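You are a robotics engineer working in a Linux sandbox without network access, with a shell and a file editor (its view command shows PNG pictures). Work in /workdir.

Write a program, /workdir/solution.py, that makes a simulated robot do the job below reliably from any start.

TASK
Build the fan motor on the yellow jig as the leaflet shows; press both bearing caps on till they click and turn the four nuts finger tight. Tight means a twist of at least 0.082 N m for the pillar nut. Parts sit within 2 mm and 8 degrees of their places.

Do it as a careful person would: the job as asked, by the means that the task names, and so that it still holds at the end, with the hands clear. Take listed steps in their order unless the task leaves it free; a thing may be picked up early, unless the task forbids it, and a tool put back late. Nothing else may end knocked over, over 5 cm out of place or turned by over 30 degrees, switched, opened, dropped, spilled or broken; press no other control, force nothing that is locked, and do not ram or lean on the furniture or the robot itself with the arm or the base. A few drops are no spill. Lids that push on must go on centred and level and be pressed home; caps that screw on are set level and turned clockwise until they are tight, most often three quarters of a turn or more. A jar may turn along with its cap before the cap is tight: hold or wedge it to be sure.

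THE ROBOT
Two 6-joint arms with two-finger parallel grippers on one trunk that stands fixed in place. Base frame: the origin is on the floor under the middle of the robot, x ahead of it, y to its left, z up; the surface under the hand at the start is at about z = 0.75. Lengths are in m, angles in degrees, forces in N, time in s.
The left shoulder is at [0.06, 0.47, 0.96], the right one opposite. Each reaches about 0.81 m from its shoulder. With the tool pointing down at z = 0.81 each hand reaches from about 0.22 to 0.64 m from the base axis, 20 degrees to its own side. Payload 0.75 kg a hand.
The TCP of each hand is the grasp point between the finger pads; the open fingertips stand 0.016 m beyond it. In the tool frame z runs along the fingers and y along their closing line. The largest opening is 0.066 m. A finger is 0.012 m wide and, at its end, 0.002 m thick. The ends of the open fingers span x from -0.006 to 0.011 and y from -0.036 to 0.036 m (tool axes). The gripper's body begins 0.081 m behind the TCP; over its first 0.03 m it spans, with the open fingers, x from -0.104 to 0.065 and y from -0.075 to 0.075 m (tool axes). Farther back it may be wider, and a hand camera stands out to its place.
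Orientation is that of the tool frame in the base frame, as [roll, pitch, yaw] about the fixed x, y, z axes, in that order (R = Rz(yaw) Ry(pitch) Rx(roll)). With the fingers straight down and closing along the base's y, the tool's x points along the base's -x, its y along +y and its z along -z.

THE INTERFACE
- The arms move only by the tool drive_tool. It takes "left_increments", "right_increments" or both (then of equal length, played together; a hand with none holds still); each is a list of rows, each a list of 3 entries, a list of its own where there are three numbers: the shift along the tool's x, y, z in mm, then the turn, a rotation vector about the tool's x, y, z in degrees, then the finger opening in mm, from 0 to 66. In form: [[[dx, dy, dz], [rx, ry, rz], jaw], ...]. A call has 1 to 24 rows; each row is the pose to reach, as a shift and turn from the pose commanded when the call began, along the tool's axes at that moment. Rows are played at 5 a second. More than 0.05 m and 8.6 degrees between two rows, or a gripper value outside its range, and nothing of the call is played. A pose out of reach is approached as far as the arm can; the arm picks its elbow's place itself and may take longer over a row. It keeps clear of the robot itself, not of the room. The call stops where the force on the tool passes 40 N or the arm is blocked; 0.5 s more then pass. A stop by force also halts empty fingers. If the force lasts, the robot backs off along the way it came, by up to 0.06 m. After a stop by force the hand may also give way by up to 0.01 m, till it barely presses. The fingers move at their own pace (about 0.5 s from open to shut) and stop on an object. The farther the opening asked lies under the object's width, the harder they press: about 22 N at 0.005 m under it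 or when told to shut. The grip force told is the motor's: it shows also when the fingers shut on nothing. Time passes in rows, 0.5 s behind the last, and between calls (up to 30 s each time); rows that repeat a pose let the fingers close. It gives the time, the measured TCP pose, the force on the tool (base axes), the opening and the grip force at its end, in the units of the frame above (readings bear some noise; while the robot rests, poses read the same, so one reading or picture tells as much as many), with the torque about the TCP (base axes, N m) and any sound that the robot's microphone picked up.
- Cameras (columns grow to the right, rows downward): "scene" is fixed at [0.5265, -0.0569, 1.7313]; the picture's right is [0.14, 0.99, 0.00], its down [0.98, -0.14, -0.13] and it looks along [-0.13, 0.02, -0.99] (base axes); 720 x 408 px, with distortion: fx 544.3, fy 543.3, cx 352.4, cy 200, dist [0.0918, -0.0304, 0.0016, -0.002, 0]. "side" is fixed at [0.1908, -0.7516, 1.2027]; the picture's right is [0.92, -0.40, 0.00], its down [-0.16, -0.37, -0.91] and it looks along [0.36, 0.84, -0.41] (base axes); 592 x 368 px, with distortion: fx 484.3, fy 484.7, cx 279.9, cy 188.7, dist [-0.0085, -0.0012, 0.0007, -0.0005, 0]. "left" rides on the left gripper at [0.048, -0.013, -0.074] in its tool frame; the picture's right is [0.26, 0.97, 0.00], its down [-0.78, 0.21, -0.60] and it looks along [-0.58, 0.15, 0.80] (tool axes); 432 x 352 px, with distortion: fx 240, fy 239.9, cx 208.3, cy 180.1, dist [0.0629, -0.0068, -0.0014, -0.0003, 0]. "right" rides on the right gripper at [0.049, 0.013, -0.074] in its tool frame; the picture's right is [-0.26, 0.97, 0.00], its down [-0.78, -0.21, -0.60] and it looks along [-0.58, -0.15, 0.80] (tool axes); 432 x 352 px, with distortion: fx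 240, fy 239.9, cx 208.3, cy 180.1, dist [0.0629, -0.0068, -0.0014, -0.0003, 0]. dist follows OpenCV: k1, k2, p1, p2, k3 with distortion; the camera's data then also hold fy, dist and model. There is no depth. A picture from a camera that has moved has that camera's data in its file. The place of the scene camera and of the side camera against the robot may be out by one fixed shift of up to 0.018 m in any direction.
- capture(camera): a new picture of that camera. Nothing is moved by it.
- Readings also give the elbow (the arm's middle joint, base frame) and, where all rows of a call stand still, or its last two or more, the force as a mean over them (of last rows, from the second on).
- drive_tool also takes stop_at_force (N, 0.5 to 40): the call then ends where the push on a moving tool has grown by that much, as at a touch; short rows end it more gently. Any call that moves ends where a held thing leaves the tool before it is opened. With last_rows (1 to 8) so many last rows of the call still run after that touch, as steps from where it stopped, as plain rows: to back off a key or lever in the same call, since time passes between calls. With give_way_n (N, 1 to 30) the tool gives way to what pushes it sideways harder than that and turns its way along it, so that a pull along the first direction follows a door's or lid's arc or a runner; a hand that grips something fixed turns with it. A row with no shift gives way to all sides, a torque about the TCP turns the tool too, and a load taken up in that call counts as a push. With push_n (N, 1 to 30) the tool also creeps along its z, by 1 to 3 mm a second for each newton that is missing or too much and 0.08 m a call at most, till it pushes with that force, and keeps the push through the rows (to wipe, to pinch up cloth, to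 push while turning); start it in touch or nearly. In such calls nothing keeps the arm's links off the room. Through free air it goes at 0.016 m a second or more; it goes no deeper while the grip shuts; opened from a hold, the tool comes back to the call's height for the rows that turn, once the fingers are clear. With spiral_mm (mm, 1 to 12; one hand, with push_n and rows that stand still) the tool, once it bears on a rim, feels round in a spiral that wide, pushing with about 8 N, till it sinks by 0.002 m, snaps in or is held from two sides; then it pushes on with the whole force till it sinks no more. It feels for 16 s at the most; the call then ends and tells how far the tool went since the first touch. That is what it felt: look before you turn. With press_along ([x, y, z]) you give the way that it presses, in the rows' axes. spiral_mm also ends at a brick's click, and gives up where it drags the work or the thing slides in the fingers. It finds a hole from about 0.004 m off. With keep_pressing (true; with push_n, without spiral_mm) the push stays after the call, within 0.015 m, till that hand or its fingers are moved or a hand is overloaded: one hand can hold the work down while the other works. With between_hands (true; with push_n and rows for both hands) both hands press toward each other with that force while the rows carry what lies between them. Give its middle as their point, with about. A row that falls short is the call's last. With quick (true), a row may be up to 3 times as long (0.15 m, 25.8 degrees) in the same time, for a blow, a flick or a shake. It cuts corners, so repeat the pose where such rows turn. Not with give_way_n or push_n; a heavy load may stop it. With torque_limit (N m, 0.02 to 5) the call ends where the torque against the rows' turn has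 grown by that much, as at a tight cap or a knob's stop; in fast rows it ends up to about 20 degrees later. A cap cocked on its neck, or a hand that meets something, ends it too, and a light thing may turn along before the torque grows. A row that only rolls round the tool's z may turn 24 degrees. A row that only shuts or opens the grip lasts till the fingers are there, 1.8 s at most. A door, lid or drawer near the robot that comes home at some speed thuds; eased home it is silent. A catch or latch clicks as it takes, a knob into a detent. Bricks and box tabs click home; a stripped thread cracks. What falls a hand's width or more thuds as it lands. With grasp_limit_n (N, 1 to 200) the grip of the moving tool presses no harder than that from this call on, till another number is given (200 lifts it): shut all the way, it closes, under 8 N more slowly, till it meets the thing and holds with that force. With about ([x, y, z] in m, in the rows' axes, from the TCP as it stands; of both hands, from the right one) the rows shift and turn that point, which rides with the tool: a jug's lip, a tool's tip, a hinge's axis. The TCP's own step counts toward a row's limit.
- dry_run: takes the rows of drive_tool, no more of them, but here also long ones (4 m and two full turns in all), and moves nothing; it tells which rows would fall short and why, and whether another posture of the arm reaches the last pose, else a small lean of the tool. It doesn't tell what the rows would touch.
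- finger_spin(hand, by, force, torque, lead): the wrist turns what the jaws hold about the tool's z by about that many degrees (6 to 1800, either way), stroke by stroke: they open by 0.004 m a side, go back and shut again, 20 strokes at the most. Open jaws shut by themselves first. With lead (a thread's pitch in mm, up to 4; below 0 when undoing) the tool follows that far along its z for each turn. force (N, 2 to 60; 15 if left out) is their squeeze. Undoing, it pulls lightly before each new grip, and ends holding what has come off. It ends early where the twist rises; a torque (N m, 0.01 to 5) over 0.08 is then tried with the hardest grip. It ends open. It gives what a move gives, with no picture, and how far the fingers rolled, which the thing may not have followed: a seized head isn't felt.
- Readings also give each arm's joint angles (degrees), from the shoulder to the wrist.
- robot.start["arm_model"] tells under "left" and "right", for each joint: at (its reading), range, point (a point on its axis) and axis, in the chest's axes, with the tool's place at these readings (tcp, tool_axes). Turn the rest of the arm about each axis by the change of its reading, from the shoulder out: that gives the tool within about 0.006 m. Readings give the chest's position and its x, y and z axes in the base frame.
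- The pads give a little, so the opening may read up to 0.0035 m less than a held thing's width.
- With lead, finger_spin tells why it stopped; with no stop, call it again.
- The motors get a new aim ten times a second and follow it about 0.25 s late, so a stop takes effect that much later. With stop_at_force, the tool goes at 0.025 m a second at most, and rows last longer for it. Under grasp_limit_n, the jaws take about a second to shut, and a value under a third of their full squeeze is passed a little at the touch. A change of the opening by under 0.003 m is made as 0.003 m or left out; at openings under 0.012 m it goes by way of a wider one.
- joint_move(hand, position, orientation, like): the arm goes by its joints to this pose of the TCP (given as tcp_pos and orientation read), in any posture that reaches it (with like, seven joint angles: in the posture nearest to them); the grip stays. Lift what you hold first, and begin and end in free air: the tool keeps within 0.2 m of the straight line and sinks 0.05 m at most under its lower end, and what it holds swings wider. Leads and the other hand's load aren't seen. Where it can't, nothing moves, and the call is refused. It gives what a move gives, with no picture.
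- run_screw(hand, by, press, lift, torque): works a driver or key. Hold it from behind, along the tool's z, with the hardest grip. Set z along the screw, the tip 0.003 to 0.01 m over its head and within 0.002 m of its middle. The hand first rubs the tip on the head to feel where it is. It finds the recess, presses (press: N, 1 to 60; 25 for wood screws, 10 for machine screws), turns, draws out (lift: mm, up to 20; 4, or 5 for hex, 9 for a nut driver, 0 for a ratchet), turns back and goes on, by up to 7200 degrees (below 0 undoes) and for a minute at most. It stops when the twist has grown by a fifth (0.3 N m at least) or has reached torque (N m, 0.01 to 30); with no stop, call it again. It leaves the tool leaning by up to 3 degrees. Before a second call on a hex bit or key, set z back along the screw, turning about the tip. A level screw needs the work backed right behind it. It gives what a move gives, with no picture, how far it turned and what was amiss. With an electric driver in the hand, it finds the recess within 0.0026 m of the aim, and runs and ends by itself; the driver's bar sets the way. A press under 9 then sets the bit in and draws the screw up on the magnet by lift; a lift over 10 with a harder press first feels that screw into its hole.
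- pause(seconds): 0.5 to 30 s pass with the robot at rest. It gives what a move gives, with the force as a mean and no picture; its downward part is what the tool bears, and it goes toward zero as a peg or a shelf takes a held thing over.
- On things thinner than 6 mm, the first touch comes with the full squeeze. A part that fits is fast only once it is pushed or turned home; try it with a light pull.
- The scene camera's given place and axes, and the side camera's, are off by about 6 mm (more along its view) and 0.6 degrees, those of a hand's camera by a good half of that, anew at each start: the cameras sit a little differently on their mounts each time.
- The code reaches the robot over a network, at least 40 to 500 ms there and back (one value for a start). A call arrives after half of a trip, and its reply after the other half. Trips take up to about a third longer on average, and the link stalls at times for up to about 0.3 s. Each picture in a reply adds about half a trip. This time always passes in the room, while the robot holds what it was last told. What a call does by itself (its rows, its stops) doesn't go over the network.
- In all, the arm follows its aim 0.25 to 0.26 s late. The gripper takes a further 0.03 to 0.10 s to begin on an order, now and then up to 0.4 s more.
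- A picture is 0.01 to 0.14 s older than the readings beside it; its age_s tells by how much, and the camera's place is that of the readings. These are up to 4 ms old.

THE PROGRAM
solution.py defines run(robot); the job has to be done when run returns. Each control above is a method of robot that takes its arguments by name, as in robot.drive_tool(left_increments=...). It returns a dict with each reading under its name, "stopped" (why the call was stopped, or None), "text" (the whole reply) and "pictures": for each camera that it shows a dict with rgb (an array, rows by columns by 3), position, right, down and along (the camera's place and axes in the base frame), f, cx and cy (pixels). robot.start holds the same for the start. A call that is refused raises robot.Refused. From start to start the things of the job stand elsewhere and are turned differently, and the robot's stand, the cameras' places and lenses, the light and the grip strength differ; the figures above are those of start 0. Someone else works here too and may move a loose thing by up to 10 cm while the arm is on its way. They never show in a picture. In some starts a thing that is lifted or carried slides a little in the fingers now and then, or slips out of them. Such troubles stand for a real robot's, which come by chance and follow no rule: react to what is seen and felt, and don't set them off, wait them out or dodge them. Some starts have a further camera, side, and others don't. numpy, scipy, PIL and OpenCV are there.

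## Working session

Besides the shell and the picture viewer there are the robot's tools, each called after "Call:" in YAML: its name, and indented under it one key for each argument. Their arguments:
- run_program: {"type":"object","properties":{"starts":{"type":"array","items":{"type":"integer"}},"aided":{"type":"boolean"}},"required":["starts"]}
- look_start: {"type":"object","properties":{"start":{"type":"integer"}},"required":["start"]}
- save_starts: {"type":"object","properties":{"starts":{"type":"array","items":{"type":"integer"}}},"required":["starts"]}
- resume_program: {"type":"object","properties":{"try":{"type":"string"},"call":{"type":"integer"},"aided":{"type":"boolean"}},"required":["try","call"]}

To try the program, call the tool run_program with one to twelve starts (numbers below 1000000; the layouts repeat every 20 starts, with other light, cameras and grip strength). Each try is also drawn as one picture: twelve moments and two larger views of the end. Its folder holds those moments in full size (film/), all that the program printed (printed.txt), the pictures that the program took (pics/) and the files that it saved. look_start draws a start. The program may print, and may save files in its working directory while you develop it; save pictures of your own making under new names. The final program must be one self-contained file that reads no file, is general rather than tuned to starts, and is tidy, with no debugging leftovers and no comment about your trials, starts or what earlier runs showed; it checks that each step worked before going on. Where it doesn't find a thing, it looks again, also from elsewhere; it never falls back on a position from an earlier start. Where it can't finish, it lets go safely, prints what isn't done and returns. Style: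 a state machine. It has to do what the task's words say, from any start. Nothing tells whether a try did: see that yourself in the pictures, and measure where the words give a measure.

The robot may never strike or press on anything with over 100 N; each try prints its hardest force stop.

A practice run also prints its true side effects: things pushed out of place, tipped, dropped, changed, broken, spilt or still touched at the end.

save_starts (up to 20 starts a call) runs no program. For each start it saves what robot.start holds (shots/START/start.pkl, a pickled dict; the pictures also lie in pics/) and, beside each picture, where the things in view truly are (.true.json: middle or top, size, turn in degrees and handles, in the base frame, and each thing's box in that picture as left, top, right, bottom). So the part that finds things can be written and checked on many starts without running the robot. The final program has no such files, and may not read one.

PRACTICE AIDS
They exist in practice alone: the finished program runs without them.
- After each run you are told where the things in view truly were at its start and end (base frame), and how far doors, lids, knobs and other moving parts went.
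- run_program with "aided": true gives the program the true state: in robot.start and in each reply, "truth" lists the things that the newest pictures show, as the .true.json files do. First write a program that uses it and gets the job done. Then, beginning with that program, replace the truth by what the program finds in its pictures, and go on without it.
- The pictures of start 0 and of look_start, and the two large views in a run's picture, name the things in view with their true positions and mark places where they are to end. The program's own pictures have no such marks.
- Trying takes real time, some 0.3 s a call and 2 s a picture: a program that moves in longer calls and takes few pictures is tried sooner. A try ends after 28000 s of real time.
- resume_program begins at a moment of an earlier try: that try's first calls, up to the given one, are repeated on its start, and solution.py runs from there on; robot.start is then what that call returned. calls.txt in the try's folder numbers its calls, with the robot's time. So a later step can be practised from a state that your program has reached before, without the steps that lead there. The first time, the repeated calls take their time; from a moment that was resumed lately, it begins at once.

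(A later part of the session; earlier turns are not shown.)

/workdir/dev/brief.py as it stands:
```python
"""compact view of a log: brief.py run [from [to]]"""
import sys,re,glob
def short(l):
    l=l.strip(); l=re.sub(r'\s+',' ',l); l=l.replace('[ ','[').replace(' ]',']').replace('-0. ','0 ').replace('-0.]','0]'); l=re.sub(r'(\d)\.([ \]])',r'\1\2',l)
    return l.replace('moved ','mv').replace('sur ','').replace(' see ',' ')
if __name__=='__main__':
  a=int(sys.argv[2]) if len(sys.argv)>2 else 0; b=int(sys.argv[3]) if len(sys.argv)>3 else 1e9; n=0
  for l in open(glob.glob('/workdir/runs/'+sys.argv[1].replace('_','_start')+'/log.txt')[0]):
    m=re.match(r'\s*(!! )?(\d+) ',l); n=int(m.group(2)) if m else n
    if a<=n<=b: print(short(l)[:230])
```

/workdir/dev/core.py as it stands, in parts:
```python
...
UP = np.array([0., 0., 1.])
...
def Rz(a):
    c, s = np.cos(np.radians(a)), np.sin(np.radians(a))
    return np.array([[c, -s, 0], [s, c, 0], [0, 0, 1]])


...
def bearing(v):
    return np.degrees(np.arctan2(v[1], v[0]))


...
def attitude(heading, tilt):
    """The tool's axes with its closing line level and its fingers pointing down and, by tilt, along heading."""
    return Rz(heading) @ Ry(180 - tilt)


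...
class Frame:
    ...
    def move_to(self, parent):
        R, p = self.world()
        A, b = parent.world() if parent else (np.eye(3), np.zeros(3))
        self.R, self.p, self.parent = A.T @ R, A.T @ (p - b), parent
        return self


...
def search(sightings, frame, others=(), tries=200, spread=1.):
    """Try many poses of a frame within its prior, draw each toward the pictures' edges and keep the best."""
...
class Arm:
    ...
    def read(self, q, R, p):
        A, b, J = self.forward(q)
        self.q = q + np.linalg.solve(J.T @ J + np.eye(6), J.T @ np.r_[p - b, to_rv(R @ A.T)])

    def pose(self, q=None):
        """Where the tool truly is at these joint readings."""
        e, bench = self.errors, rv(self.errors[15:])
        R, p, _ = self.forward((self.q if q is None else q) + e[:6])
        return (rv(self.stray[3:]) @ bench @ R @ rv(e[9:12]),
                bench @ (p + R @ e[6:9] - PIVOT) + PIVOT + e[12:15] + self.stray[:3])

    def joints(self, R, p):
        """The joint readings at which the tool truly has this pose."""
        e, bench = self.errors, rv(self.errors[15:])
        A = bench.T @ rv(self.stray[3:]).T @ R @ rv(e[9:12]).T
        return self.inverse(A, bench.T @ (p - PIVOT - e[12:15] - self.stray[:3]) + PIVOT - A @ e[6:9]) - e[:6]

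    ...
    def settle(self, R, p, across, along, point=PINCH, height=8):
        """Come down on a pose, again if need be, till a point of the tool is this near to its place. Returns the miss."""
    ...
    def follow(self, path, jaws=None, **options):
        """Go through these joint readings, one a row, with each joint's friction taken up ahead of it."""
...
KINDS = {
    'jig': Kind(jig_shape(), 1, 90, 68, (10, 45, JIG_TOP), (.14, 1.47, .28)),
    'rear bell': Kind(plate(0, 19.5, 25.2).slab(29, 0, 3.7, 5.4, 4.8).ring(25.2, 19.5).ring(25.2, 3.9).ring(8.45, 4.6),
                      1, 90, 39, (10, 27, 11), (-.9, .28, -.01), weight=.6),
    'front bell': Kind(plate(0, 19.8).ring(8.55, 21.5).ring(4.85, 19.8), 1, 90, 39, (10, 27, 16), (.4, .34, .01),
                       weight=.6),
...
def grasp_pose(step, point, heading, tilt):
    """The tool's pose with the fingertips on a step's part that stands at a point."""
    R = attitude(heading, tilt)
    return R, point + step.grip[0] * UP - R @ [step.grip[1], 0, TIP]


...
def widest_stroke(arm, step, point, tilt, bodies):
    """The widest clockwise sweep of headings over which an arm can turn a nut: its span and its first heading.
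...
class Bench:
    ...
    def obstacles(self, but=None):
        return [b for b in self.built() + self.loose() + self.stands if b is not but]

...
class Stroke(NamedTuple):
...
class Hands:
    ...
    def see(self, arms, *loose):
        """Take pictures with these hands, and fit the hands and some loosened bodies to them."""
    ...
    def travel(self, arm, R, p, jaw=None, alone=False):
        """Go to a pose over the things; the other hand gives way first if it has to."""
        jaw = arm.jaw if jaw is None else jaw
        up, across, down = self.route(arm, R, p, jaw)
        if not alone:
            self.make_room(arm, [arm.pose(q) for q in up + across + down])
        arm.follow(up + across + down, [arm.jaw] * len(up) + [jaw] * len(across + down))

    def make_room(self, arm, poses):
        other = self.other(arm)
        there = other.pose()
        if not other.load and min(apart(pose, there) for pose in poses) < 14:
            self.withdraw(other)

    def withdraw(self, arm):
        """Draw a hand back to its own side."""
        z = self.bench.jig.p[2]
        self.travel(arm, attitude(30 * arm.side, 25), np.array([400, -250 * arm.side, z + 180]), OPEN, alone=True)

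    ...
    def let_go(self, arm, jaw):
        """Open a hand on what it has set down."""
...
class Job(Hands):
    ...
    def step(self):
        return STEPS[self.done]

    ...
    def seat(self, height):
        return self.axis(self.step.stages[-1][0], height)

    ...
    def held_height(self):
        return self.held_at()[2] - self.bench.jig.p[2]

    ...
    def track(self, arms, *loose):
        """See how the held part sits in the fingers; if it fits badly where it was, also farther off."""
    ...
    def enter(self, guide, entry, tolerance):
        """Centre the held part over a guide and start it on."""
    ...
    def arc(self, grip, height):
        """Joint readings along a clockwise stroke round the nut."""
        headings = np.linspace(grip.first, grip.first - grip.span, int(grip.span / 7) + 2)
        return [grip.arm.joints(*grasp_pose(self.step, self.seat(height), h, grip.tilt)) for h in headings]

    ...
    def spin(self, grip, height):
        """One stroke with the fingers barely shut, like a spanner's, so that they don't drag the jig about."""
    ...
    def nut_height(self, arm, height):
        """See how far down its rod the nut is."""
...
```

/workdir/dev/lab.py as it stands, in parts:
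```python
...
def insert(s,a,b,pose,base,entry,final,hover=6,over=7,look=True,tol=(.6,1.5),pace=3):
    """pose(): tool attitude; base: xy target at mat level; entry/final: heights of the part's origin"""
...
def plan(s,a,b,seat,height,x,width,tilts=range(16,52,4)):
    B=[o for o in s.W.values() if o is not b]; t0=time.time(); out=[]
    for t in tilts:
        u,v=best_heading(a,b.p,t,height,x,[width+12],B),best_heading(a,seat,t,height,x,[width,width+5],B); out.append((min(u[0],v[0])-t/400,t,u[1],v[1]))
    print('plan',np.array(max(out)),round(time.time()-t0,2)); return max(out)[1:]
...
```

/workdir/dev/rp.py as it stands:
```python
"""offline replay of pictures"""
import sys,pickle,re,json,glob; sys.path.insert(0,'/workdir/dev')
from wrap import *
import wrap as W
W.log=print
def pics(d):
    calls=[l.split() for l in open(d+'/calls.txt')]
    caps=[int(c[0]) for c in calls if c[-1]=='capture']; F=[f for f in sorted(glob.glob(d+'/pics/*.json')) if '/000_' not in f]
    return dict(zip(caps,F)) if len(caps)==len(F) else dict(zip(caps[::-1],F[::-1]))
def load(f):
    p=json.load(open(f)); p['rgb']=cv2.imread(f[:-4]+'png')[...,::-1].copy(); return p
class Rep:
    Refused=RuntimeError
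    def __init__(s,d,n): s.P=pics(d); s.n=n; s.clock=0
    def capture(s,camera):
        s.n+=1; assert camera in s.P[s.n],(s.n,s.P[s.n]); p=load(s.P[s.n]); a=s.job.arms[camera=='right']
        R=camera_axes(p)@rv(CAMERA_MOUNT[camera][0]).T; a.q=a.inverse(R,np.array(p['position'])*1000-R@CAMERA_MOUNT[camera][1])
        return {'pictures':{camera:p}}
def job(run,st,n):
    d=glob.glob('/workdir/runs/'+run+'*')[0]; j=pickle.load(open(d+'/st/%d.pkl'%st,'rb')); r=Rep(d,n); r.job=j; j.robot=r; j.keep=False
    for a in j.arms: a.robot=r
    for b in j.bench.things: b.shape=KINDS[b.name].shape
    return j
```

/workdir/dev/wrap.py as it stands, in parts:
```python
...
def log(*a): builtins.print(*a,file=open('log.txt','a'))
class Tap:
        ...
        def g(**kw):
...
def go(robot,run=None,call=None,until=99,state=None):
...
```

View /workdir/v/a.png

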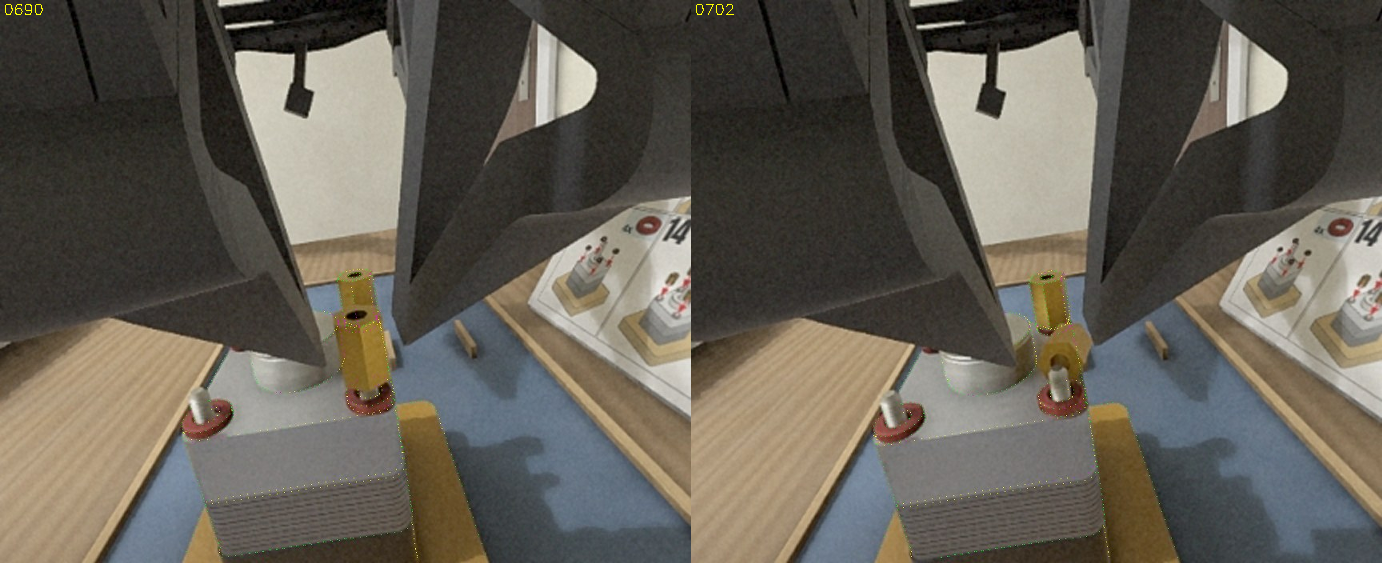

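```bash
cd /workdir && cat > dev/arcs.py <<'EOF'
import sys; sys.path.insert(0,'/workdir/dev')
from rp import *
for run in sys.argv[1:]:
    d=glob.glob('/workdir/runs/'+run+'*')[0]; L=open(d+'/log.txt').read()
    T={}
    for l in open(d+'/trace.txt'):
        m=re.match(r'(\d+) drive (\w) (\d+) [\d.]+ \[.*?\] (\[.*?\]) (\[.*?\]) (\S+) (\S+)',l)
        if m: T[int(m.group(1))]=(m.group(2),int(m.group(3)),np.delete(eval(m.group(4)),2),float(m.group(7))*1000)
    for m in re.finditer(r'(\d+) t=\d+ (CHOOSE|FINISH) (1[6-9])',L):
        n=int(m.group(1))
        if m.group(2)=='FINISH': continue
        j=pickle.load(open(d+'/st/%d.pkl'%n,'rb')); j.done-=1
        for b in j.bench.things: b.shape=KINDS[b.name].shape
        ks=[k for k in range(n-130,n) if k in T and T[k][1]==1 and T[k][3]>18][-9:]
        if not ks: continue
        a=j.arms[T[ks[0]][0]=='r']; E=[];H=[]
        for k in ks:
            R,p=a.pose(T[k][2]); e=p+R@[5.9,0,TIP]-j.seat(j.plan.part.p[2]+13); h=bearing(R[:,1])-90; E.append(Rz(h).T@e); H.append(h)
        E=np.array(E); print(run,j.done,a.name[0],'%d..%d'%(H[0],H[-1]),'fwd',E[:,0].round(1),'side',E[:,1].round(1),'z',E[:,2].round(1))
EOF
python3 dev/arcs.py 051_start122 051_start126 051_start125 051_start130 051_start131 | sed 's/  */ /g'
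```

```text
051_start122 15 l -32..-76 fwd [3.8 3.4 2.9 4.8 4.2 4.2 4.2 3.8] side [-1.8 -0.7 -0.7 -1.5 0.1 0.1 1.4 -0.1] z [1. 1.9 0.9 3.2 1.9 2.1 1.3 1. ]
051_start122 16 r -261..44 fwd [ 1.7 1.8 -0.1 1.2 0.8 1.3 1. 1.7 1.3] side [1.7 1.8 0.8 1.9 0.2 0.8 1.3 2.7 1.8] z [-1.9 0.8 -0.4 1.8 1.9 2.3 1.6 2.5 2. ]
051_start122 17 r 43..-9 fwd [ 0.2 -0.8 -1.3 -1. -0.5 -0.1 -0.9 -1. -0.7] side [ 0.6 0.8 1. 1.3 0.9 -0.3 0.5 0.5 -0. ] z [ 0.4 -0.3 -0.3 -0.7 -0.4 -1.1 -0.3 -1.4 0.1]
051_start126 15 l -30..-83 fwd [-0.1 0.5 0. 1.1 -0.1 -0.8 -0.2 -1.6 -1.3] side [0.9 1.6 1.7 1.2 2. 2. 1.4 2.3 1.6] z [ 0. 2.1 1.7 5.1 0.9 -0.1 0.5 -0.7 -0.3]
051_start126 16 r -261..44 fwd [1.8 0.9 0.3 0.4 1.2 0.2 1.2 0.9 0.4] side [1. 0.9 1. 0.5 1.1 1. 1.1 1.6 2.3] z [0.4 0.4 0.7 2.3 2.1 2.1 2.9 2.9 3.4]
051_start126 17 r 41..-12 fwd [-0.6 -0.3 -0.7 -1.1 -0.9 -1.1 -0.7 -0.1 -0.3] side [ 1.7 -0.7 0.7 0.4 -0.5 -0.2 -0.6 -1.2 -1.4] z [ 1.7 0.6 -0.6 -0.9 -1.2 -1.6 -1.2 -1.4 -2. ]
051_start125 15 l -37..-76 fwd [ 0.9 -0.1 0. 0. 0.3 -1.2 -1. ] side [2. 2.1 3.3 1.3 1.3 2.1 1.2] z [ 2.6 1.4 -1.3 -1.4 -1. -0.7 -1.4]
051_start125 16 r -263..43 fwd [ 0.1 0.2 -1. -0.2 -0.2 0.3 0.6 1. 1. ] side [ 0.4 0.7 0.3 -0.2 1.5 1.6 0.8 1.2 2.8] z [2. 0.7 1.1 1.8 2.8 4. 3.6 4.2 1.8]
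051_start125 17 r 37..-16 fwd [ 0.5 -0.9 0.1 -0.7 -0.4 -1.2 -1.1 -0.8 -0.3] side [ 0.5 1.8 2. 1.1 0.9 0.1 0.6 -0.3 0.1] z [ 2.7 0.6 1.8 0.4 0.7 -0.6 -0.9 -0.8 -0.6]
051_start130 15 l -31..-86 fwd [-2.7 0.6 0.5 0.8 -0.7 -0.6 -1.1 -1.2 -0.8] side [-0.8 2.2 3.3 2.6 1.7 1.8 2. 0.8 0.1] z [25.5 1.9 3.3 5. -0.6 -0.3 -1.3 -0.8 -2. ]
051_start130 15 l -38..-86 fwd [ 1.7 1.6 1.8 0.3 0.3 -0.3 -0.5 -0.2] side [2.5 3.7 3.1 2.3 2.5 2.8 1.7 1.2] z [-1.4 0. 1.7 -3.9 -3.6 -4.6 -4.1 -5.3]
051_start130 15 l -37..-86 fwd [ 0.3 0.3 0.6 -0.8 -0.7 -1.2 -1.2 -0.8] side [2.4 3.5 2.7 1.7 1.7 1.9 0.7 0. ] z [-0.7 0.7 2.3 -3.2 -2.9 -3.9 -3.4 -4.6]
051_start130 16 r -267..39 fwd [ 0.2 -0.9 -0.3 0.8 0.7 0.8 0.6 1.1 1.3] side [ 0.2 -0.2 -0.4 0.6 -0. 0.4 -0.2 0.8 1.1] z [ 0.1 -0. -0. 0.1 0.4 0.6 0.6 1.9 1.7]
051_start130 17 r 33..-14 fwd [-0.3 -0. 0.1 -0.3 -0.7 0.3 -0.3 -0.1] side [ 1.3 0.9 0.4 1.2 0.9 -0.1 0.1 -0.2] z [ 0.7 1. 1.1 0.5 -0.6 1. 0.7 0.6]
051_start131 15 l -32..-76 fwd [ 0.3 0.5 -0.3 -0.6 -1.1 -0.6 -0.7 -1.1] side [0.9 1.5 2.2 3.4 3.6 2.2 1.4 1.8] z [ 0.5 1.8 1.9 0.5 -0.1 -0.4 0.6 -0.3]
051_start131 16 r -263..43 fwd [ 0.3 -0.4 -0.8 0.1 1.4 0.8 1.8 1.5 1.4] side [-0.4 -0.2 -0.8 -0.3 0.7 -0.3 1.1 1.2 1.9] z [1.5 0.6 1.2 1.4 2.7 2.8 3.5 3.5 3.7]
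051_start131 17 r 43..-10 fwd [ 0.6 -0.1 -0.3 -0.5 -0.1 -0.3 -0.3 -0.4 -1. ] side [ 1.5 1.5 0.9 0. 0.6 0.3 0.1 0.3 -0.7] z [ 1.5 -0.1 -0.7 -0.3 -1.1 -0.2 -0.8 -0.7 -1.8]
```

```bash
cd /workdir && cat >> dev/wrap.py <<'EOF'
def load(robot,run,call):
    j=pickle.load(open(glob.glob('/workdir/runs/%s*'%run)[0]+'/st/%d.pkl'%call,'rb')); t=j.robot; t.r,t.start,t.Refused=robot,robot.start,robot.Refused
    for b in j.bench.things: b.shape=KINDS[b.name].shape
    return j
EOF
cat > solution.py <<'EOF'
import sys; sys.path.insert(0,'/workdir/dev')
from wrap import *
def run(robot):
    j=load(robot,'051_start130',682); arm=j.plan.arm; st=j.step; nut=j.plan.part
    h0=j.plan.give
    def pose(h,z):
        j.plan=j.plan._replace(give=h); j.attitude=Rz(h-h0)@R0
        return j.attitude, j.seat(z)-j.attitude@nut.p
    R0=j.attitude.copy(); h=h0
    for turn in (0,10,15,20,25):
        try:
            if turn: arm.follow([arm.joints(*pose(a,88.5)) for a in np.linspace(h,h-turn,int(turn/5)+1)[1:]]); h-=turn
            a=j.held_height(); f=arm.force
            arm.go(*pose(h,99),pace=3); b=j.held_height(); g=arm.force; j.track([arm])
            print(round(h0-h),'down %.1f'%a,f,'up %.1f'%b,g,'seen %.1f'%j.held_height(),arm.gap)
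            if j.held_height()<94: break
            j.enter(*st.stages[0])
        except Exception as e: print(h0-h,repr(e)[:200]); break
EOF
ls runs/051_start130/st | tr '\n' ' '
```

```text
1029.pkl 1061.pkl 107.pkl 1093.pkl 1125.pkl 1157.pkl 1189.pkl 1221.pkl 131.pkl 133.pkl 141.pkl 15.pkl 156.pkl 158.pkl 171.pkl 187.pkl 199.pkl 21.pkl 213.pkl 215.pkl 224.pkl 244.pkl 246.pkl 255.pkl 271.pkl 273.pkl 276.pkl 279.pkl 286.pkl 295.pkl 316.pkl 318.pkl 327.pkl 342.pkl 344.pkl 352.pkl 36.pkl 377.pkl 379.pkl 387.pkl 406.pkl 408.pkl 421.pkl 431.pkl 449.pkl 451.pkl 46.pkl 465.pkl 478.pkl 480.pkl 490.pkl 505.pkl 507.pkl 515.pkl 529.pkl 531.pkl 539.pkl 555.pkl 59.pkl 61.pkl 660.pkl 668.pkl 682.pkl 702.pkl 705.pkl 707.pkl 708.pkl 74.pkl 740.pkl 748.pkl 772.pkl 868.pkl 876.pkl 888.pkl 97.pkl 99.pkl 997.pkl 
```

Call:
resume_program:
  try: "051_start130"
  call: 682

```text
start 130: the program ran to its end; ended at 1120 s after 16 calls; force stops 0; side effects: mo nut3 is still touched; picture: runs/052_start130/film.png
truly, at the start (base frame, m): rear end bell middle [0.475, 0.075, 0.768], turned -90.0 degrees; front end bell middle [0.475, -0.195, 0.769], turned -90.0 degrees; stator middle [0.585, 0.075, 0.778], turned -90.0 degrees; armature middle [0.595, 0.165, 0.825], turned -90.0 degrees; nylon spacer middle [0.595, 0.215, 0.764], turned -90.0 degrees; shaft bush middle [0.455, 0.155, 0.763], turned -90.0 degrees; felt ring middle [0.455, 0.208, 0.762], turned -90.0 degrees; shaft bush middle [0.455, -0.275, 0.763], turned -90.0 degrees; felt ring middle [0.455, -0.328, 0.762], turned -90.0 degrees; fibre washer middle [0.57, -0.175, 0.769], turned -90.0 degrees; fibre washer middle [0.57, -0.223, 0.769], turned -90.0 degrees; fibre washer middle [0.57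, -0.271, 0.769], turned -90.0 degrees; fibre washer middle [0.57, -0.319, 0.769], turned -90.0 degrees; bearing cap middle [0.515, 0.175, 0.764], turned -90.0 degrees; bearing cap middle [0.515, -0.295, 0.764], turned -90.0 degrees; pillar nut middle [0.62, -0.175, 0.769], turned -90.0 degrees
truly, at the end (base frame, m): rear end bell middle [0.52, -0.061, 0.793], turned -91.0 degrees; front end bell middle [0.519, -0.06, 0.834], turned -91.0 degrees; stator middle [0.519, -0.06, 0.813], turned -91.0 degrees; armature middle [0.518, -0.061, 0.834], turned -122.0 degrees; nylon spacer middle [0.518, -0.061, 0.832], turned -72.0 degrees; shaft bush middle [0.52, -0.061, 0.793], turned -139.0 degrees; felt ring middle [0.519, -0.061, 0.793], turned -60.0 degrees; shaft bush middle [0.518, -0.061, 0.849], turned -113.0 degrees; felt ring middle [0.518, -0.06, 0.849], turned -113.0 degrees; fibre washer middle [0.495, -0.082, 0.844], turned -74.0 degrees; fibre washer middle [0.496, -0.038, 0.844], turned -107.0 degrees; fibre washer middle [0.54, -0.083, 0.845], turned -52.0 degrees; fibre washer middle [0.541, -0.039, 0.845], turned -38.0 degrees; bearing cap middle [0.52, -0.061, 0.794], turned -61.0 degrees; bearing cap middle [0.518, -0.06, 0.85], turned -93.0 degrees; pillar nut middle [0.62, -0.175, 0.769], turned -90.0 degrees
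0 down 91.9 [1.9 1.3 3.6] up 99.7 [ 5.3  3.2 -2. ] seen 99.5 11.0
10 down 92.4 [7.1 4.  1.6] up 95.0 [ -5.9  -1.4 -14.2] seen 92.4 11.0
```

```bash
cd /workdir; grep "TIGHTEN" runs/051_start126/log.txt runs/051_start122/log.txt | cut -c1-80; grep "nut height" runs/051_start126/log.txt | head -22 | sed 's/.*nut height//' | awk '{print $1,$(NF-2),$(NF-1),$NF}' | tr '\n' ';'; cat > solution.py <<'EOF'
import sys; sys.path.insert(0,'/workdir/dev')
from wrap import *
import core
def run(robot):
    j=load(robot,'051_start126',CALL); step,plan,bench=j.step,j.plan,j.bench
    seat, bodies = j.seat(step.rest), bench.obstacles(plan.part)
    j.let_go(plan.arm, step.width + 8); plan.part.move_to(bench.jig); height = plan.part.p[2]
    grip = max((Stroke(arm, tilt, *widest_stroke(arm, step, seat, tilt, bodies)) for arm in j.arms for tilt in step.tilts),
               key=lambda g: g.span + 12 * (g.arm is plan.arm) + 6 * (g.tilt == plan.tilt))
    arm=grip.arm; print(arm.name,grip[1:])
    j.make_room(arm, [arm.pose(q) for q in j.arc(grip, height)])
    R, p = grasp_pose(step, j.seat(height), grip.first, grip.tilt)
    if arm is not plan.arm: j.withdraw(plan.arm)
    j.travel(arm, R, p + 22 * UP, step.width + 8); j.see([arm])
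    arm.settle(*grasp_pose(step, j.seat(height), grip.first, grip.tilt), 1, 1.5)
    height=j.nut_height(arm,height)
    for sp in (10.6,10,9,11.2,10.6,10):
        core.SPANNER=sp; n=j.robot.n; p=bench.jig.p.copy(); y=bearing(bench.jig.R[:,0])
        for k in range(6): j.spin(grip,max(height-k/6*.8,step.rest))
        n=j.robot.n-n; b,height=height,j.nut_height(arm,height-.6)
        print(sp,'calls',n,'down %.2f'%(b-height),'jig',(bench.jig.p-p)[:2].round(1),round(bearing(bench.jig.R[:,0])-y,1))
EOF
N=$(grep "TIGHTEN 15" runs/051_start126/log.txt | head -1 | cut -d' ' -f1); sed -i "s/CALL/$N/" solution.py; echo $N
```

```text
runs/051_start126/log.txt:640 t=1006 TIGHTEN 15 nut
runs/051_start126/log.txt:851 t=1321 TIGHTEN 15 nut
runs/051_start126/log.txt:973 t=1594 TIGHTEN 16 nut
runs/051_start126/log.txt:1104 t=1956 TIGHTEN 17 nut
runs/051_start126/log.txt:1305 t=2274 TIGHTEN 17 nut
runs/051_start126/log.txt:1429 t=2524 TIGHTEN 18 nut
runs/051_start122/log.txt:582 t=872 TIGHTEN 15 nut
runs/051_start122/log.txt:807 t=1273 TIGHTEN 16 nut
runs/051_start122/log.txt:1030 t=1651 TIGHTEN 16 nut
runs/051_start122/log.txt:1102 t=1766 TIGHTEN 17 nut
runs/051_start122/log.txt:1277 t=2184 TIGHTEN 18 nut
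runs/051_start122/log.txt:1465 t=2502 TIGHTEN 18 nut
91.54 [514.72 -59.31] 0.2;91.44 -59.1 ] 0.6;90.9 [515.18 -58.31] 1.3;90.37 [515.81 -57.35] 2.2;90.26 [516.22 -56.03] 3.8;90.23 [516.43 -55.71] 4.6;90.25 [516.51 -55.78] 5.0;90.29 [516.95 -55.63] 5.2;90.04 [516.7 -55.29] 5.0;90.07 [516.83 -54.64] 6.2;89.92 [517.47 -54.24] 7.0;89.77 [517.48 -53.96] 7.1;89.66 [517.44 -53.75] 7.2;89.57 [517.6 -52.97] 8.0;89.52 [517.08 -52.87] 7.9;89.37 [517.37 -52.86] 7.7;89.03 [517.27 -52.88] 8.0;88.17 [517.57 -52.93] 8.0;87.36 [517.37 -52.84] 8.1;86.91 [517.72 -52.12] 9.1;86.97 [517.9 -52.18] 9.2;87.0 [517.93 -52.14] 9.0;640
```

```bash
cd /workdir && python3 dev/brief.py 051_123 | awk '/CHOOSE 18/{f=1} f' | head -44 | cut -c1-170; python3 dev/brief.py 051_123 | awk '/CHOOSE 18/{f=1} f' | grep -B14 "TIGHTEN 18" | cut -c1-170
```

```text
981 t=2103 CHOOSE 18 nut
plan 0.60 right [618.67 -180.53 758.7] 25 17 101 None
981 t=2103 PICK 18 nut
983 r 0.73/259 [0 0 -0.1] 0.0 | nut 0.73 0.41 259 mv[-0.6 -0.5 0] [0 0 -8] at [96.6 -116.7 1.8] [0 0 10]
986 settle r 3 [0.15 0.34 0.47]
989 r 0.84/189 [0 0 0] 0.0 | nut 0.84 0.67 189 mv[0.4 0.1 -0.1] [-1 0 -1] at [97 -116.5 32.3] [1 0 10]
989 t=2116 FIT 18 nut
994 l 0.51/2015 [-1.4 0.4 1.4] 1.7 r 0.57/2155 [1 -0.3 1] 0.3 | nut 0.73 0.14 341 mv[-0.5 0 0.8] [-1 0 -1] at [-23 -21.7 112.9] [1 1 103]
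1002 settle r 8 [-0.19 -0.53 -1.03]
1004 l 0.53/1993 [0.1 0 0.1] 0.0 r 0.57/2029 [0.2 0.1 0.5] 0.1 | nut 0.74 0.19 342 mv[0.1 0.2 -0.2] [-1 0 -1] at [-23 -23.1 97.5] [0 1 104]
1006 settle r 2 [-0.25 -0.16 0.06]
1008 l 0.51/1990 [-0.2 -0.1 0.1] 0.0 r 0.57/2015 [0 0 -0.1] 0.1 | nut 0.73 0.22 345 mv[0.1 0 0.1] [0 1 0] at [-24 -23.4 96.1] [0 1 104]
1010 settle r 2 [-0.07 -0.03 0.64]
1012 l 0.52/1966 [0.1 0 -0.1] 0.0 r 0.59/2056 [0.1 -0.3 -0.1] 0.0 | nut 0.73 0.17 340 mv[0 0.1 -0.2] [0 -1 0] at [-23.1 -22.4 98.9] [1 1 105]
1013 sink 9.9 [1.03 -0.56 -5.87] F [1.1 -0.3 10.1]
1014 wiggled 93.1 -> 93.1 [-0.5 -1.2 0]
1017 settle r 2 [0.15 0.29 0.41]
1019 l 0.52/1957 [0.4 0.5 -0.1] 0.1 r 0.57/2081 [0.2 0.7 0.3] 0.1 | nut 0.75 0.14 346 mv[-0.3 -0.1 0.6] [0 0 0] at [-22.7 -20.7 98] [0 1 104]
1021 settle r 2 [-0.2 0.26 0.08]
1023 l 0.53/1946 [0 0.1 0] 0.0 r 0.58/2047 [0.3 -0.1 -0.1] 0.0 | nut 0.74 0.15 345 mv[0 0 -0.2] [0 0 0] at [-22.9 -22.4 98.3] [1 1 103]
1024 sink 9.3 [0.41 -0.11 -5.23] F [-4.1 -3.3 4.7]
1025 wiggled 93.1 -> 93.0 [-7.5 -4.9 1]
1028 settle r 2 [0.1 0.02 0.14]
1030 l 0.53/1932 [-0.1 -0.1 0.1] 0.0 r 0.59/2055 [0.1 0.1 -0.1] 0.0 | nut 0.70 0.18 346 mv[0 0 0] [0 0 0] at [-22.9 -22.1 98.6] [0 1 103]
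1031 sink 9.6 [0.62 -0.34 -5.87] F [-4.8 -3.3 5.7]
1032 wiggled 92.8 -> 92.7 [-3.7 -2.8 2.4]
>>> fit, step 19: the nut does not go on
1033 t=2189 RECOVER 18 nut
1033 t=2189 FIT 18 nut
1037 l 0.49/2124 [0 0.1 0] 0.1 r 0.58/2141 [0.1 0 0] 0.0 | nut 0.72 0.13 336 mv[-0.2 0 0.5] [0 0 0] at [-23.3 -21.9 111.2] [0 1 103]
1039 settle r 2 [-0.41 -0.34 -1.26]
1041 l 0.48/2138 [-0.1 -0.1 0] 0.0 r 0.59/2019 [0 -0.1 0.1] 0.1 | nut 0.70 0.16 345 mv[0.2 0.1 -0.4] [0 0 0] at [-23 -23.2 97.6] [0 1 103]
1043 settle r 2 [-0.25 0.42 -0.02]
1045 l 0.49/2168 [-0.1 -0.1 0] 0.0 r 0.60/2027 [-0.1 0 -0.1] 0.0 | nut 0.70 0.16 341 mv[0 0 0] [0 0 0] at [-23.3 -22.5 97.6] [1 1 103]
1046 sink 8.6 [0.92 0.26 -4.86] F [1.3 1.3 3.2]
1047 wiggled 92.8 -> 92.8 [-0.2 -0.4 1.1]
1050 settle r 2 [-0.21 0.35 0.36]
1052 l 0.49/2215 [0.2 0.4 -0.2] 0.1 r 0.59/2065 [-0.1 0.1 -0.1] 0.0 | nut 0.74 0.17 345 mv[-0.1 0 -0.3] [0 0 0] at [-23.5 -22.2 98.6] [1 1 103]
1053 sink 9.6 [1.18 -0.27 -5.91] F [0.8 0.6 5.1]
1054 wiggled 92.7 -> 92.7 [-0.5 -0.3 3.2]
1063 settle r 8 [-0.25 0.71 -0.03]
1065 l 0.46/2225 [0.7 0.8 -0.2] 0.1 r 0.56/2060 [0.6 0.8 0.4] 0.1 | nut 0.74 0.17 336 mv[-0.3 -0.1 0.6] [0 0 0] at [-22.6 -20.7 98.4] [1 0 102]
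1073 settle r 8 [0.22 0.13 0.45]
1075 l 0.48/2222 [0 0.1 0] 0.0 r 0.57/2042 [0.1 0.1 -0.1] 0.0 | nut 0.75 0.15 336 mv[0 0 0] [0 0 0] at [-22.5 -21.6 99] [1 0 102]
1119 sink 9.4 [0.87 -0.39 -5.79] F [-4.9 -3.3 5.8]
1120 wiggled 92.7 -> 92.6 [-2.9 -1.9 2.7]
1123 settle r 2 [0.17 0.38 0.39]
1125 l 0.44/2237 [-0.1 0 0.1] 0.0 r 0.61/1992 [0.3 -0.1 0] 0.0 | nut 0.71 0.18 334 mv[-0.2 -0.1 0] [0 0 0] at [-22.3 -22.1 98.7] [1 0 102]
1126 sink 9.7 [0.37 0.03 -5.81] F [-2.2 -1.6 5]
1127 wiggled 93.0 -> 93.0 [-1.6 -1.5 0.2]
>>> fit, step 19: the nut does not go on
1128 t=2349 RECOVER 18 nut
1128 t=2349 FIT 18 nut
1131 l 0.46/2225 [0 0.2 0] 0.0 r 0.61/2110 [-0.1 -0.3 -0.3] 0.1 | nut 0.75 0.15 320 mv[-0.2 -0.1 0.5] [0 0 0] at [-23.7 -21.6 110.9] [1 1 102]
1133 settle r 2 [0.22 -0.33 0.18]
1135 l 0.45/2225 [0 0.1 0.1] 0.0 r 0.60/1985 [-0.1 0.3 0] 0.1 | nut 0.72 0.15 318 mv[0 0 -0.3] [0 -1 0] at [-22.9 -22.6 99.1] [2 0 102]
1136 sink 10.1 [0.61 0.81 -6.59] F [0.9 -0.1 6.6]
1137 wiggled 92.6 -> 92.5 [-3.3 -1.2 -0.6]
1137 t=2365 TIGHTEN 18 nut
```

```bash
cd /workdir && grep -h "wrench" runs/051_start*/log.txt | grep True | sed 's/  */ /g; s/\[ /[/g' | python3 -c "
import sys,re,numpy as np
R=[]
for l in sys.stdin:
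    m=re.search(r'wrench (\w) .*idle (\S+) True \[(.*?)\] \[(.*?)\]',l); t=np.array(m.group(3).split(),float); g=np.array(m.group(4).split(),float)
    R.append((float(m.group(2)),t[-1]-float(m.group(2)),t[-2]-float(m.group(2)) if len(t)>1 else 0,g[-1],g[-1]-g.min(),len(t)))
R=np.array(R); print(len(R)); print('idle, over, prev over, gap, gap rise, rows'); print(np.percentile(R,[0,10,50,90,100],axis=0).round(2))"; grep -h "wrench" runs/051_start123/log.txt | sed -n 6,12p | sed 's/  */ /g' | cut -c1-170;  grep -h "wrench" runs/051_start124/log.txt | sed -n 6,10p | sed 's/  */ /g' | cut -c1-170; for s in 124 127 129 131 125; do python3 dev/brief.py 051_$s | awk '/CHECK 10/{f=1} /CHOOSE 11/{f=0} f' | grep "cap\b.*mv\|!!" | sed 's/.*| cap//' | cut -c1-150 | tr '\n' ';'; echo; done
```

```text
72
idle, over, prev over, gap, gap rise, rows
[[0.00e+00 1.30e-01 0.00e+00 1.17e+01 0.00e+00 1.00e+00]
 [1.00e-02 1.40e-01 0.00e+00 1.18e+01 0.00e+00 1.00e+00]
 [2.00e-02 1.80e-01 1.60e-01 1.20e+01 5.00e-01 3.00e+00]
 [4.00e-02 2.60e-01 2.80e-01 1.25e+01 9.90e-01 9.00e+00]
 [5.00e-02 3.10e-01 3.40e-01 1.28e+01 1.40e+00 9.00e+00]]
 913 wrench r [25. 60. 42.] idle 0.02 True [0.11 0.08 0.16 0.17 0.19 0.27 0.3 0.21] [11.2 11.2 11.2 11.2 11.2 11.2 11.4 11.7]
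 926 wrench r [25. 60. 42.] idle 0.02 False [-0.02 0.02 -0.02 0.01 0.05 -0.02 0.06 0.07 0.01] [0. 0. 0. 0. 0. 0. 0. 0. 0.]
 939 wrench r [25. 60. 42.] idle 0.02 False [ 0.01 0.08 -0.06 -0.12 -0.13 0.08 0.21 0.21 -0.01] [12.5 12.6 12.5 11.8 11. 11. 11.4 11.5 0. ]
 945 wrench r [25. 60. 42.] idle 0.02 False [ 0.01 -0.01] [0. 0.]
 951 wrench r [25. 60. 42.] idle 0.02 False [0.02 0.01] [0. 0.]
 964 wrench r [25. 60. 42.] idle 0.02 False [ 0.02 0.05 0. -0.01 0.04 0.03 0.05 0.03 0.04] [0. 0. 0. 0. 0. 0. 0. 0. 0.]
 977 wrench r [25. 60. 42.] idle 0.02 True [ 0.09 0.09 0.04 -0.08 -0.15 0.04 0.24 0.23 0.17] [12.5 12.6 12.5 12. 11.4 11. 11. 11.5 12. ]
 953 wrench r [25. 55. 35.] idle 0.03 True [0.1 0.16 0.21 0.21 0.3 0.24 0.21] [11. 11. 11.2 11.2 11.2 11.2 11.8]
 959 wrench r [25. 55. 35.] idle 0.03 False [-0.03 0.05] [0. 0.]
 965 wrench r [25. 55. 35.] idle 0.03 False [0.02 0.01] [0. 0.]
 971 wrench r [25. 55. 35.] idle 0.03 False [0.03 0.02] [0. 0.]
 977 wrench r [25. 55. 35.] idle 0.03 False [-0.02 0.04] [0. 0.]
 0.65 0.76 444 mv[-0.3 -0.3 0.2] [0 2 0] at [-0.4 0.5 85.2] [0 2 -1]; 0.58 0.77 558 mv[0.3 0 0] [0 0 0] at [-0.1 0.5 85.1] [0 0 -1];!! 459 drive_tool None ['heard: snap']; 0.59 0.79 447 mv[0 0.3 -0.9] [0 0 0] at [0 0.8 84.2] [0 0 -1];
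 0.59 0.78 479 mv[-0.3 0.4 0.3] [0 2 0] at [0 0.9 85.3] [0 2 1]; 0.59 0.77 594 mv[0.2 0.1 0] [0 0 0] at [0.2 1 85.3] [0 0 1]; 0.60 0.84 486 mv[0.1 -0.2 -0.2] [0 0 0] at [0.3 0.9 85.1] [0 0 1];
 0.63 0.66 470 mv[-0.1 0.4 0.1] [1 1 0] at [0.3 1.2 85.1] [1 1 1]; 0.64 0.65 591 mv[0.1 0 0.1] [0 0 0] at [0.4 1.1 85.2] [0 0 1];!! 462 drive_tool None ['heard: snap']; 0.58 0.79 481 mv[-0.1 -0.2 -1.1] [0 0 0] at [0.3 0.9 84.1] [0 0 1];
 0.61 0.77 478 mv[0.1 0.5 0.2] [-1 1 0] at [0.8 0.6 85.2] [-1 1 1]; 0.60 0.77 605 mv[0.1 0 0.1] [0 0 0] at [0.8 0.6 85.2] [0 0 1];!! 429 drive_tool None ['heard: snap']; 0.55 0.80 487 mv[-0.1 -0.1 -1.2] [0 0 0] at [0.8 0.4 84.1] [0 0 1];
 0.61 0.74 457 mv[0.2 0.9 0.6] [0 1 0] at [0.6 0.8 85.6] [0 1 1]; 0.59 0.72 581 mv[0.1 0 0] [0 0 0] at [0.7 0.7 85.6] [0 0 1];!! 415 drive_tool None ['heard: snap']; 0.59 0.83 466 mv[-0.1 0.2 -1.1] [0 0 0] at [0.6 0.9 84.5] [0 0 1];
```

```bash
cd /workdir && python3 dev/brief.py 051_127 | awk '/CHOOSE 10/{f=1} /CHOOSE 11/{f=0} f' | cut -c1-200; grep -h "snap" runs/051_start127/log.txt; N=$(grep "PRESS 10" runs/051_start127/log.txt | cut -d' ' -f1); awk -v n=$N '$1>=n-8 && $1<=n+16' runs/051_start127/trace.txt | cut -c1-150;  awk '$1>=911 && $1<=918' runs/051_start123/trace.txt | cut -c1-150
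```

```text
406 t=793 CHOOSE 10 cap
plan 0.67 right [526.83 -292.45 755.11] 28 55 41 None
406 t=793 PICK 10 cap
408 r 0.64/1115 [0.1 -0.6 0] 0.2 | cap 0.71 0.84 389 mv[0.1 0.4 0] [0 0 0] at [0.6 -234.7 0] [0 0 0]
411 settle r 3 [-0.15 -0.23 -0.33]
414 r 0.65/1060 [0.3 -0.1 0.6] 0.1 | cap 0.79 0.83 342 mv[0 -0.3 -0.1] [0 0 0] at [-0.5 -233.2 30.1] [-1 0 0]
414 t=810 FIT 10 cap
418 l 0.73/1249 [0.5 -0.1 0.2] 0.1 r 0.62/1329 [-0.3 0.6 -0.6] 0.2 | cap 0.66 0.53 483 mv[0.1 0 0.2] [0 0 0] at [-1.6 -0.3 153.9] [0 1 -13] | armature 0.67 0.00 286 mv[0 0.1 0] [0 0 0] at [1 -0.6 43.6
420 settle r 2 [0.67 -0.14 -0.15]
422 l 0.70/1240 [0.1 0 0] 0.0 r 0.63/1401 [0 0.1 0] 0.0 | cap 0.66 0.55 490 mv[0.1 0 -0.3] [-1 0 0] at [0.9 0.4 142.9] [1 1 -14] | armature 0.69 0.00 244 mv[0 0 0] [0 0 0] at [0.9 -0.6 43.6] [-1 0 1]
423 sink 10.4 [-1 -0.24 -9.29] F [-0.7 0.4 1.9]
426 settle r 3 [0.05 -0.11 -0.35]
428 l 0.67/998 [-0.1 -0.1 0] 0.0 r 0.66/1782 [-0.2 0 0.1] 0.1 | cap 0.75 0.62 446 mv[0 0 -0.1] [1 0 -1] at [-0.4 0.5 96.5] [0 0 -14] | bush 0.00 0.00 0 mv[0 0 0] [0 0 0] at [0.2 0.5 83.9] [0 0 1]
429 sink 10.5 [-0.72 -0.48 -9.73] F [1.2 0.6 2.6]
430 release at 85.3 low 82.5 [-2.8 -1.6 4.1]
!! 431 drive_tool None ['heard: snap']
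433 t=848 CHECK 10 cap
435 l 0.68/1089 [0.4 0.1 -0.1] 0.1 r 0.63/1276 [0.5 0.3 0.1] 0.1 | cap 0.59 0.78 479 mv[-0.3 0.4 0.3] [0 2 0] at [0 0.9 85.3] [0 2 1]
435 t=848 PRESS 10 cap
438 l 0.71/1021 [0.2 0 0] 0.1 r 0.55/1583 [0.3 -0.2 -1.5] 0.2 | cap 0.59 0.77 594 mv[0.2 0.1 0] [0 0 0] at [0.2 1 85.3] [0 0 1]
440 settle r 2 [0.18 0.11 -0.01]
441 sink 4 [0.19 0.22 -3.41] F [0.2 -0.6 1.1]
448 l 0.69/1094 [-0.2 -0.1 0.1] 0.1 r 0.63/1069 [-0.1 0.1 0.5] 0.1 | cap 0.60 0.84 486 mv[0.1 -0.2 -0.2] [0 0 0] at [0.3 0.9 85.1] [0 0 1]
448 t=869 NEXT 10 cap
>>> step 11 is done: cap
   !! 182 drive_tool None ['heard: snap']
   !! 431 drive_tool None ['heard: snap']
429 drive r 4 838.5 [520.5 -67.1 863.5] [41.6, 41.2, 0.0, 69.1, -1.6, 43.5, 0.9] [1.2, 0.6, 2.6] 0.0 0.0281
430 drive r 3 840.2 [520.8 -66.3 862. ] [41.4, 41.3, 0.0, 69.2, -0.6, 43.1, 0.1] [-2.8, -1.6, 4.1] 0.03 0.0281
431 drive r 2 842.6 [520.9 -66.2 862. ] [41.4, 41.3, 0.0, 69.2, -0.5, 43.0, 0.1] [0.2, 1.0, -0.1] -0.03 0.0342
432 drive r 5 844.7 [522.3 -65.9 881. ] [41.2, 40.2, 0.0, 67.4, -0.1, 46.0, -0.3] [0.9, 1.2, -2.8] 0.0 0.0342
433 drive r 12 848.1 [498.  -88.3 948.2] [41.1, 29.3, 0.0, 73.4, -0.1, 50.7, -0.5] [6.4, 4.1, 0.9] 0.01 0.0659
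436 drive r 11 853.3 [522.8 -64.8 884. ] [41.4, 40.5, 0.0, 66.1, -0.9, 47.4, 0.3] [0.2, -1.1, 1.9] -0.01 0.0183
439 joint r 0 856.6 [522.5 -64.6 881.2] [41.3, 40.9, 0.0, 65.8, -0.1, 47.7, -0.4] [-4.8, -3.6, 0.4] -0.01 0.0183
440 joint r 0 857.9 [523.8 -64.  876.1] [41.4, 41.4, 0.0, 66.1, -0.9, 46.7, 0.1] [-0.1, 0.5, 1.3] 0.0 0.0183
441 drive r 2 859.4 [524.  -63.8 872.7] [41.4, 41.7, 0.0, 66.1, -1.0, 46.4, 0.2] [0.2, -0.6, 1.1] -0.02 0.0183
442 drive r 2 860.8 [524.2 -64.1 871.8] [41.6, 41.7, 0.0, 66.3, -1.8, 46.1, 0.8] [1.3, 0.7, 10.1] 0.0 0.0183
443 drive r 2 862.2 [524.2 -64.2 871.8] [41.6, 41.7, 0.0, 66.4, -1.8, 46.0, 0.7] [-0.7, -1.3, 13.9] -0.02 0.0183
444 drive r 2 863.6 [524.2 -64.  871.8] [41.6, 41.8, 0.0, 66.3, -1.8, 46.1, 0.7] [-4.0, -2.1, 6.6] 0.0 0.0183
445 drive r 5 865.6 [523.  -64.1 892.4] [41.6, 40.0, 0.0, 65.4, -1.7, 48.6, 0.7] [1.9, 1.0, -2.9] -0.01 0.0183
446 drive r 12 869.1 [497.9 -83.4 961.3] [41.9, 29.7, 0.0, 70.1, -1.5, 54.0, 0.4] [5.7, 4.5, 0.8] -0.01 0.0659
449 drive r 23 877.1 [ 569.2 -326.6  807.3] [21.4, 34.6, 0.0, 94.0, -28.9, 32.6, 53.3] [-1.1, -1.2, 2.2] -0.02 0.026
451 drive r 4 880.0 [ 569.3 -322.6  794. ] [22.0, 36.3, 0.0, 94.2, -31.5, 31.0, 56.5] [-0.1, -0.3, 1.5] -0.04 0.026
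911 drive r 1 2007.4 [491.3 -41.4 874.3] [50.1, 46.8, 0.0, 55.5, -18.4, 63.0, 59.5] [-5.7, -6.5, 1.5] 0.3 0.0114
912 drive r 1 2008.6 [491.8 -40.6 874. ] [50.7, 49.4, 0.0, 50.5, -19.7, 68.0, 66.5] [-6.0, -7.0, 2.6] 0.21 0.0117
913 drive r 11 2012.1 [497.3 -46.2 880.5] [43.6, 38.9, 0.0, 70.0, 2.4, 44.2, 2.1] [5.4, 7.0, -2.0] 0.0 0.0197
914 joint r 0 2013.2 [496.9 -46.3 880.4] [43.6, 38.8, 0.0, 70.2, 2.4, 44.1, 2.1] [5.9, 6.5, -2.3] -0.02 0.0197
916 drive r 2 2015.5 [496.3 -44.8 888. ] [43.7, 38.1, 0.0, 70.3, 2.6, 44.1, 2.0] [3.3, 2.9, -0.5] 0.0 0.0
917 drive r 1 2016.6 [498.4 -45.9 884. ] [44.4, 39.0, 0.0, 69.1, -1.4, 45.3, 11.3] [-4.7, -4.7, 5.2] -0.02 0.0
918 drive r 1 2017.7 [498.4 -45.4 883.1] [45.4, 39.5, 0.0, 68.2, -5.6, 46.3, 21.1] [-5.4, -6.7, 5.5] 0.02 0.0
```

```bash
cd /workdir && python3 - <<'EOF'
import glob,re
for f in sorted(glob.glob('runs/04[6-9]*/log.txt')+glob.glob('runs/05[01]*/log.txt')):
    st='';out=[];z={}
    for l in open(f):
        m=re.match(r'\d+ t=\d+ (\w+) (\d+)',l)
        if m: st=m.group(1,2)
        if 'snap' in l: out.append(st[0][0]+st[1])
        m=re.search(r'\| cap .* at \[(.*?)\]',l)
        if m and st[0] in('CHECK','PRESS'): z.setdefault(st[1],[]).append(m.group(1).split()[2])
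    if z: print(f.split('/')[1][-3:],*out,*['%s>%s'%(v[0],v[-1]) for v in z.values()],end=' | ')
EOF
ls shots | head -3; python3 -c "
import json,glob
f=glob.glob('/workdir/shots/0/pics/*scene.true.json') or glob.glob('/workdir/shots/*/pics/*scene.true.json'); d=json.load(open(f[0])); d=d if isinstance(d,list) else d.get('things',d); print([ (t) for t in d if 'cap' in str(t.get('name'))][:1])"
```

```text
101 P3 29.7>28.6 | 103 P3 P10 29.1>28.3 85.3>84.1 | 104 P3 29.5>28.3 | 105 F3 P10 29.7>29.7 85.5>84.4 | 106 P3 F10 30.2>29.3 85.8>85.7 | 107 P3 F10 29.8>28.6 85.1>85.3 | 108 P3 29.5>28.6 | 109 P3 30.>29.9 | 110 P3 P10 29.8>28.7 85.7>84.4 | 112 P3 P10 29.7>28.6 85.6>84.6 | 113 P3 P10 29.7>28.5 85.4>84.3 | 114 P3 P10 30.3>28.9 85.3>84.5 | 115 P3 P10 29.9>29. 85.2>84.3 | 116 P3 P10 30.3>29.5 85.7>84.3 | 117 P3 P10 29.9>28.8 85.3>84.3 | 118 P3 P10 29.7>28.5 85.1>84. | 0
1
10
[{'name': 'bearing cap', 'centre': [0.515, 0.175, 0.764], 'size': [0.029, 0.029, 0.013], 'yaw': -90.0, 'tilt': 0, 'foot_top_z': [0.758, 0.771], 'box': [478, 236, 497, 253]}]Traceback (most recent call last):
  File "<stdin>", line 9, in <module>
IndexError: string index out of range
```

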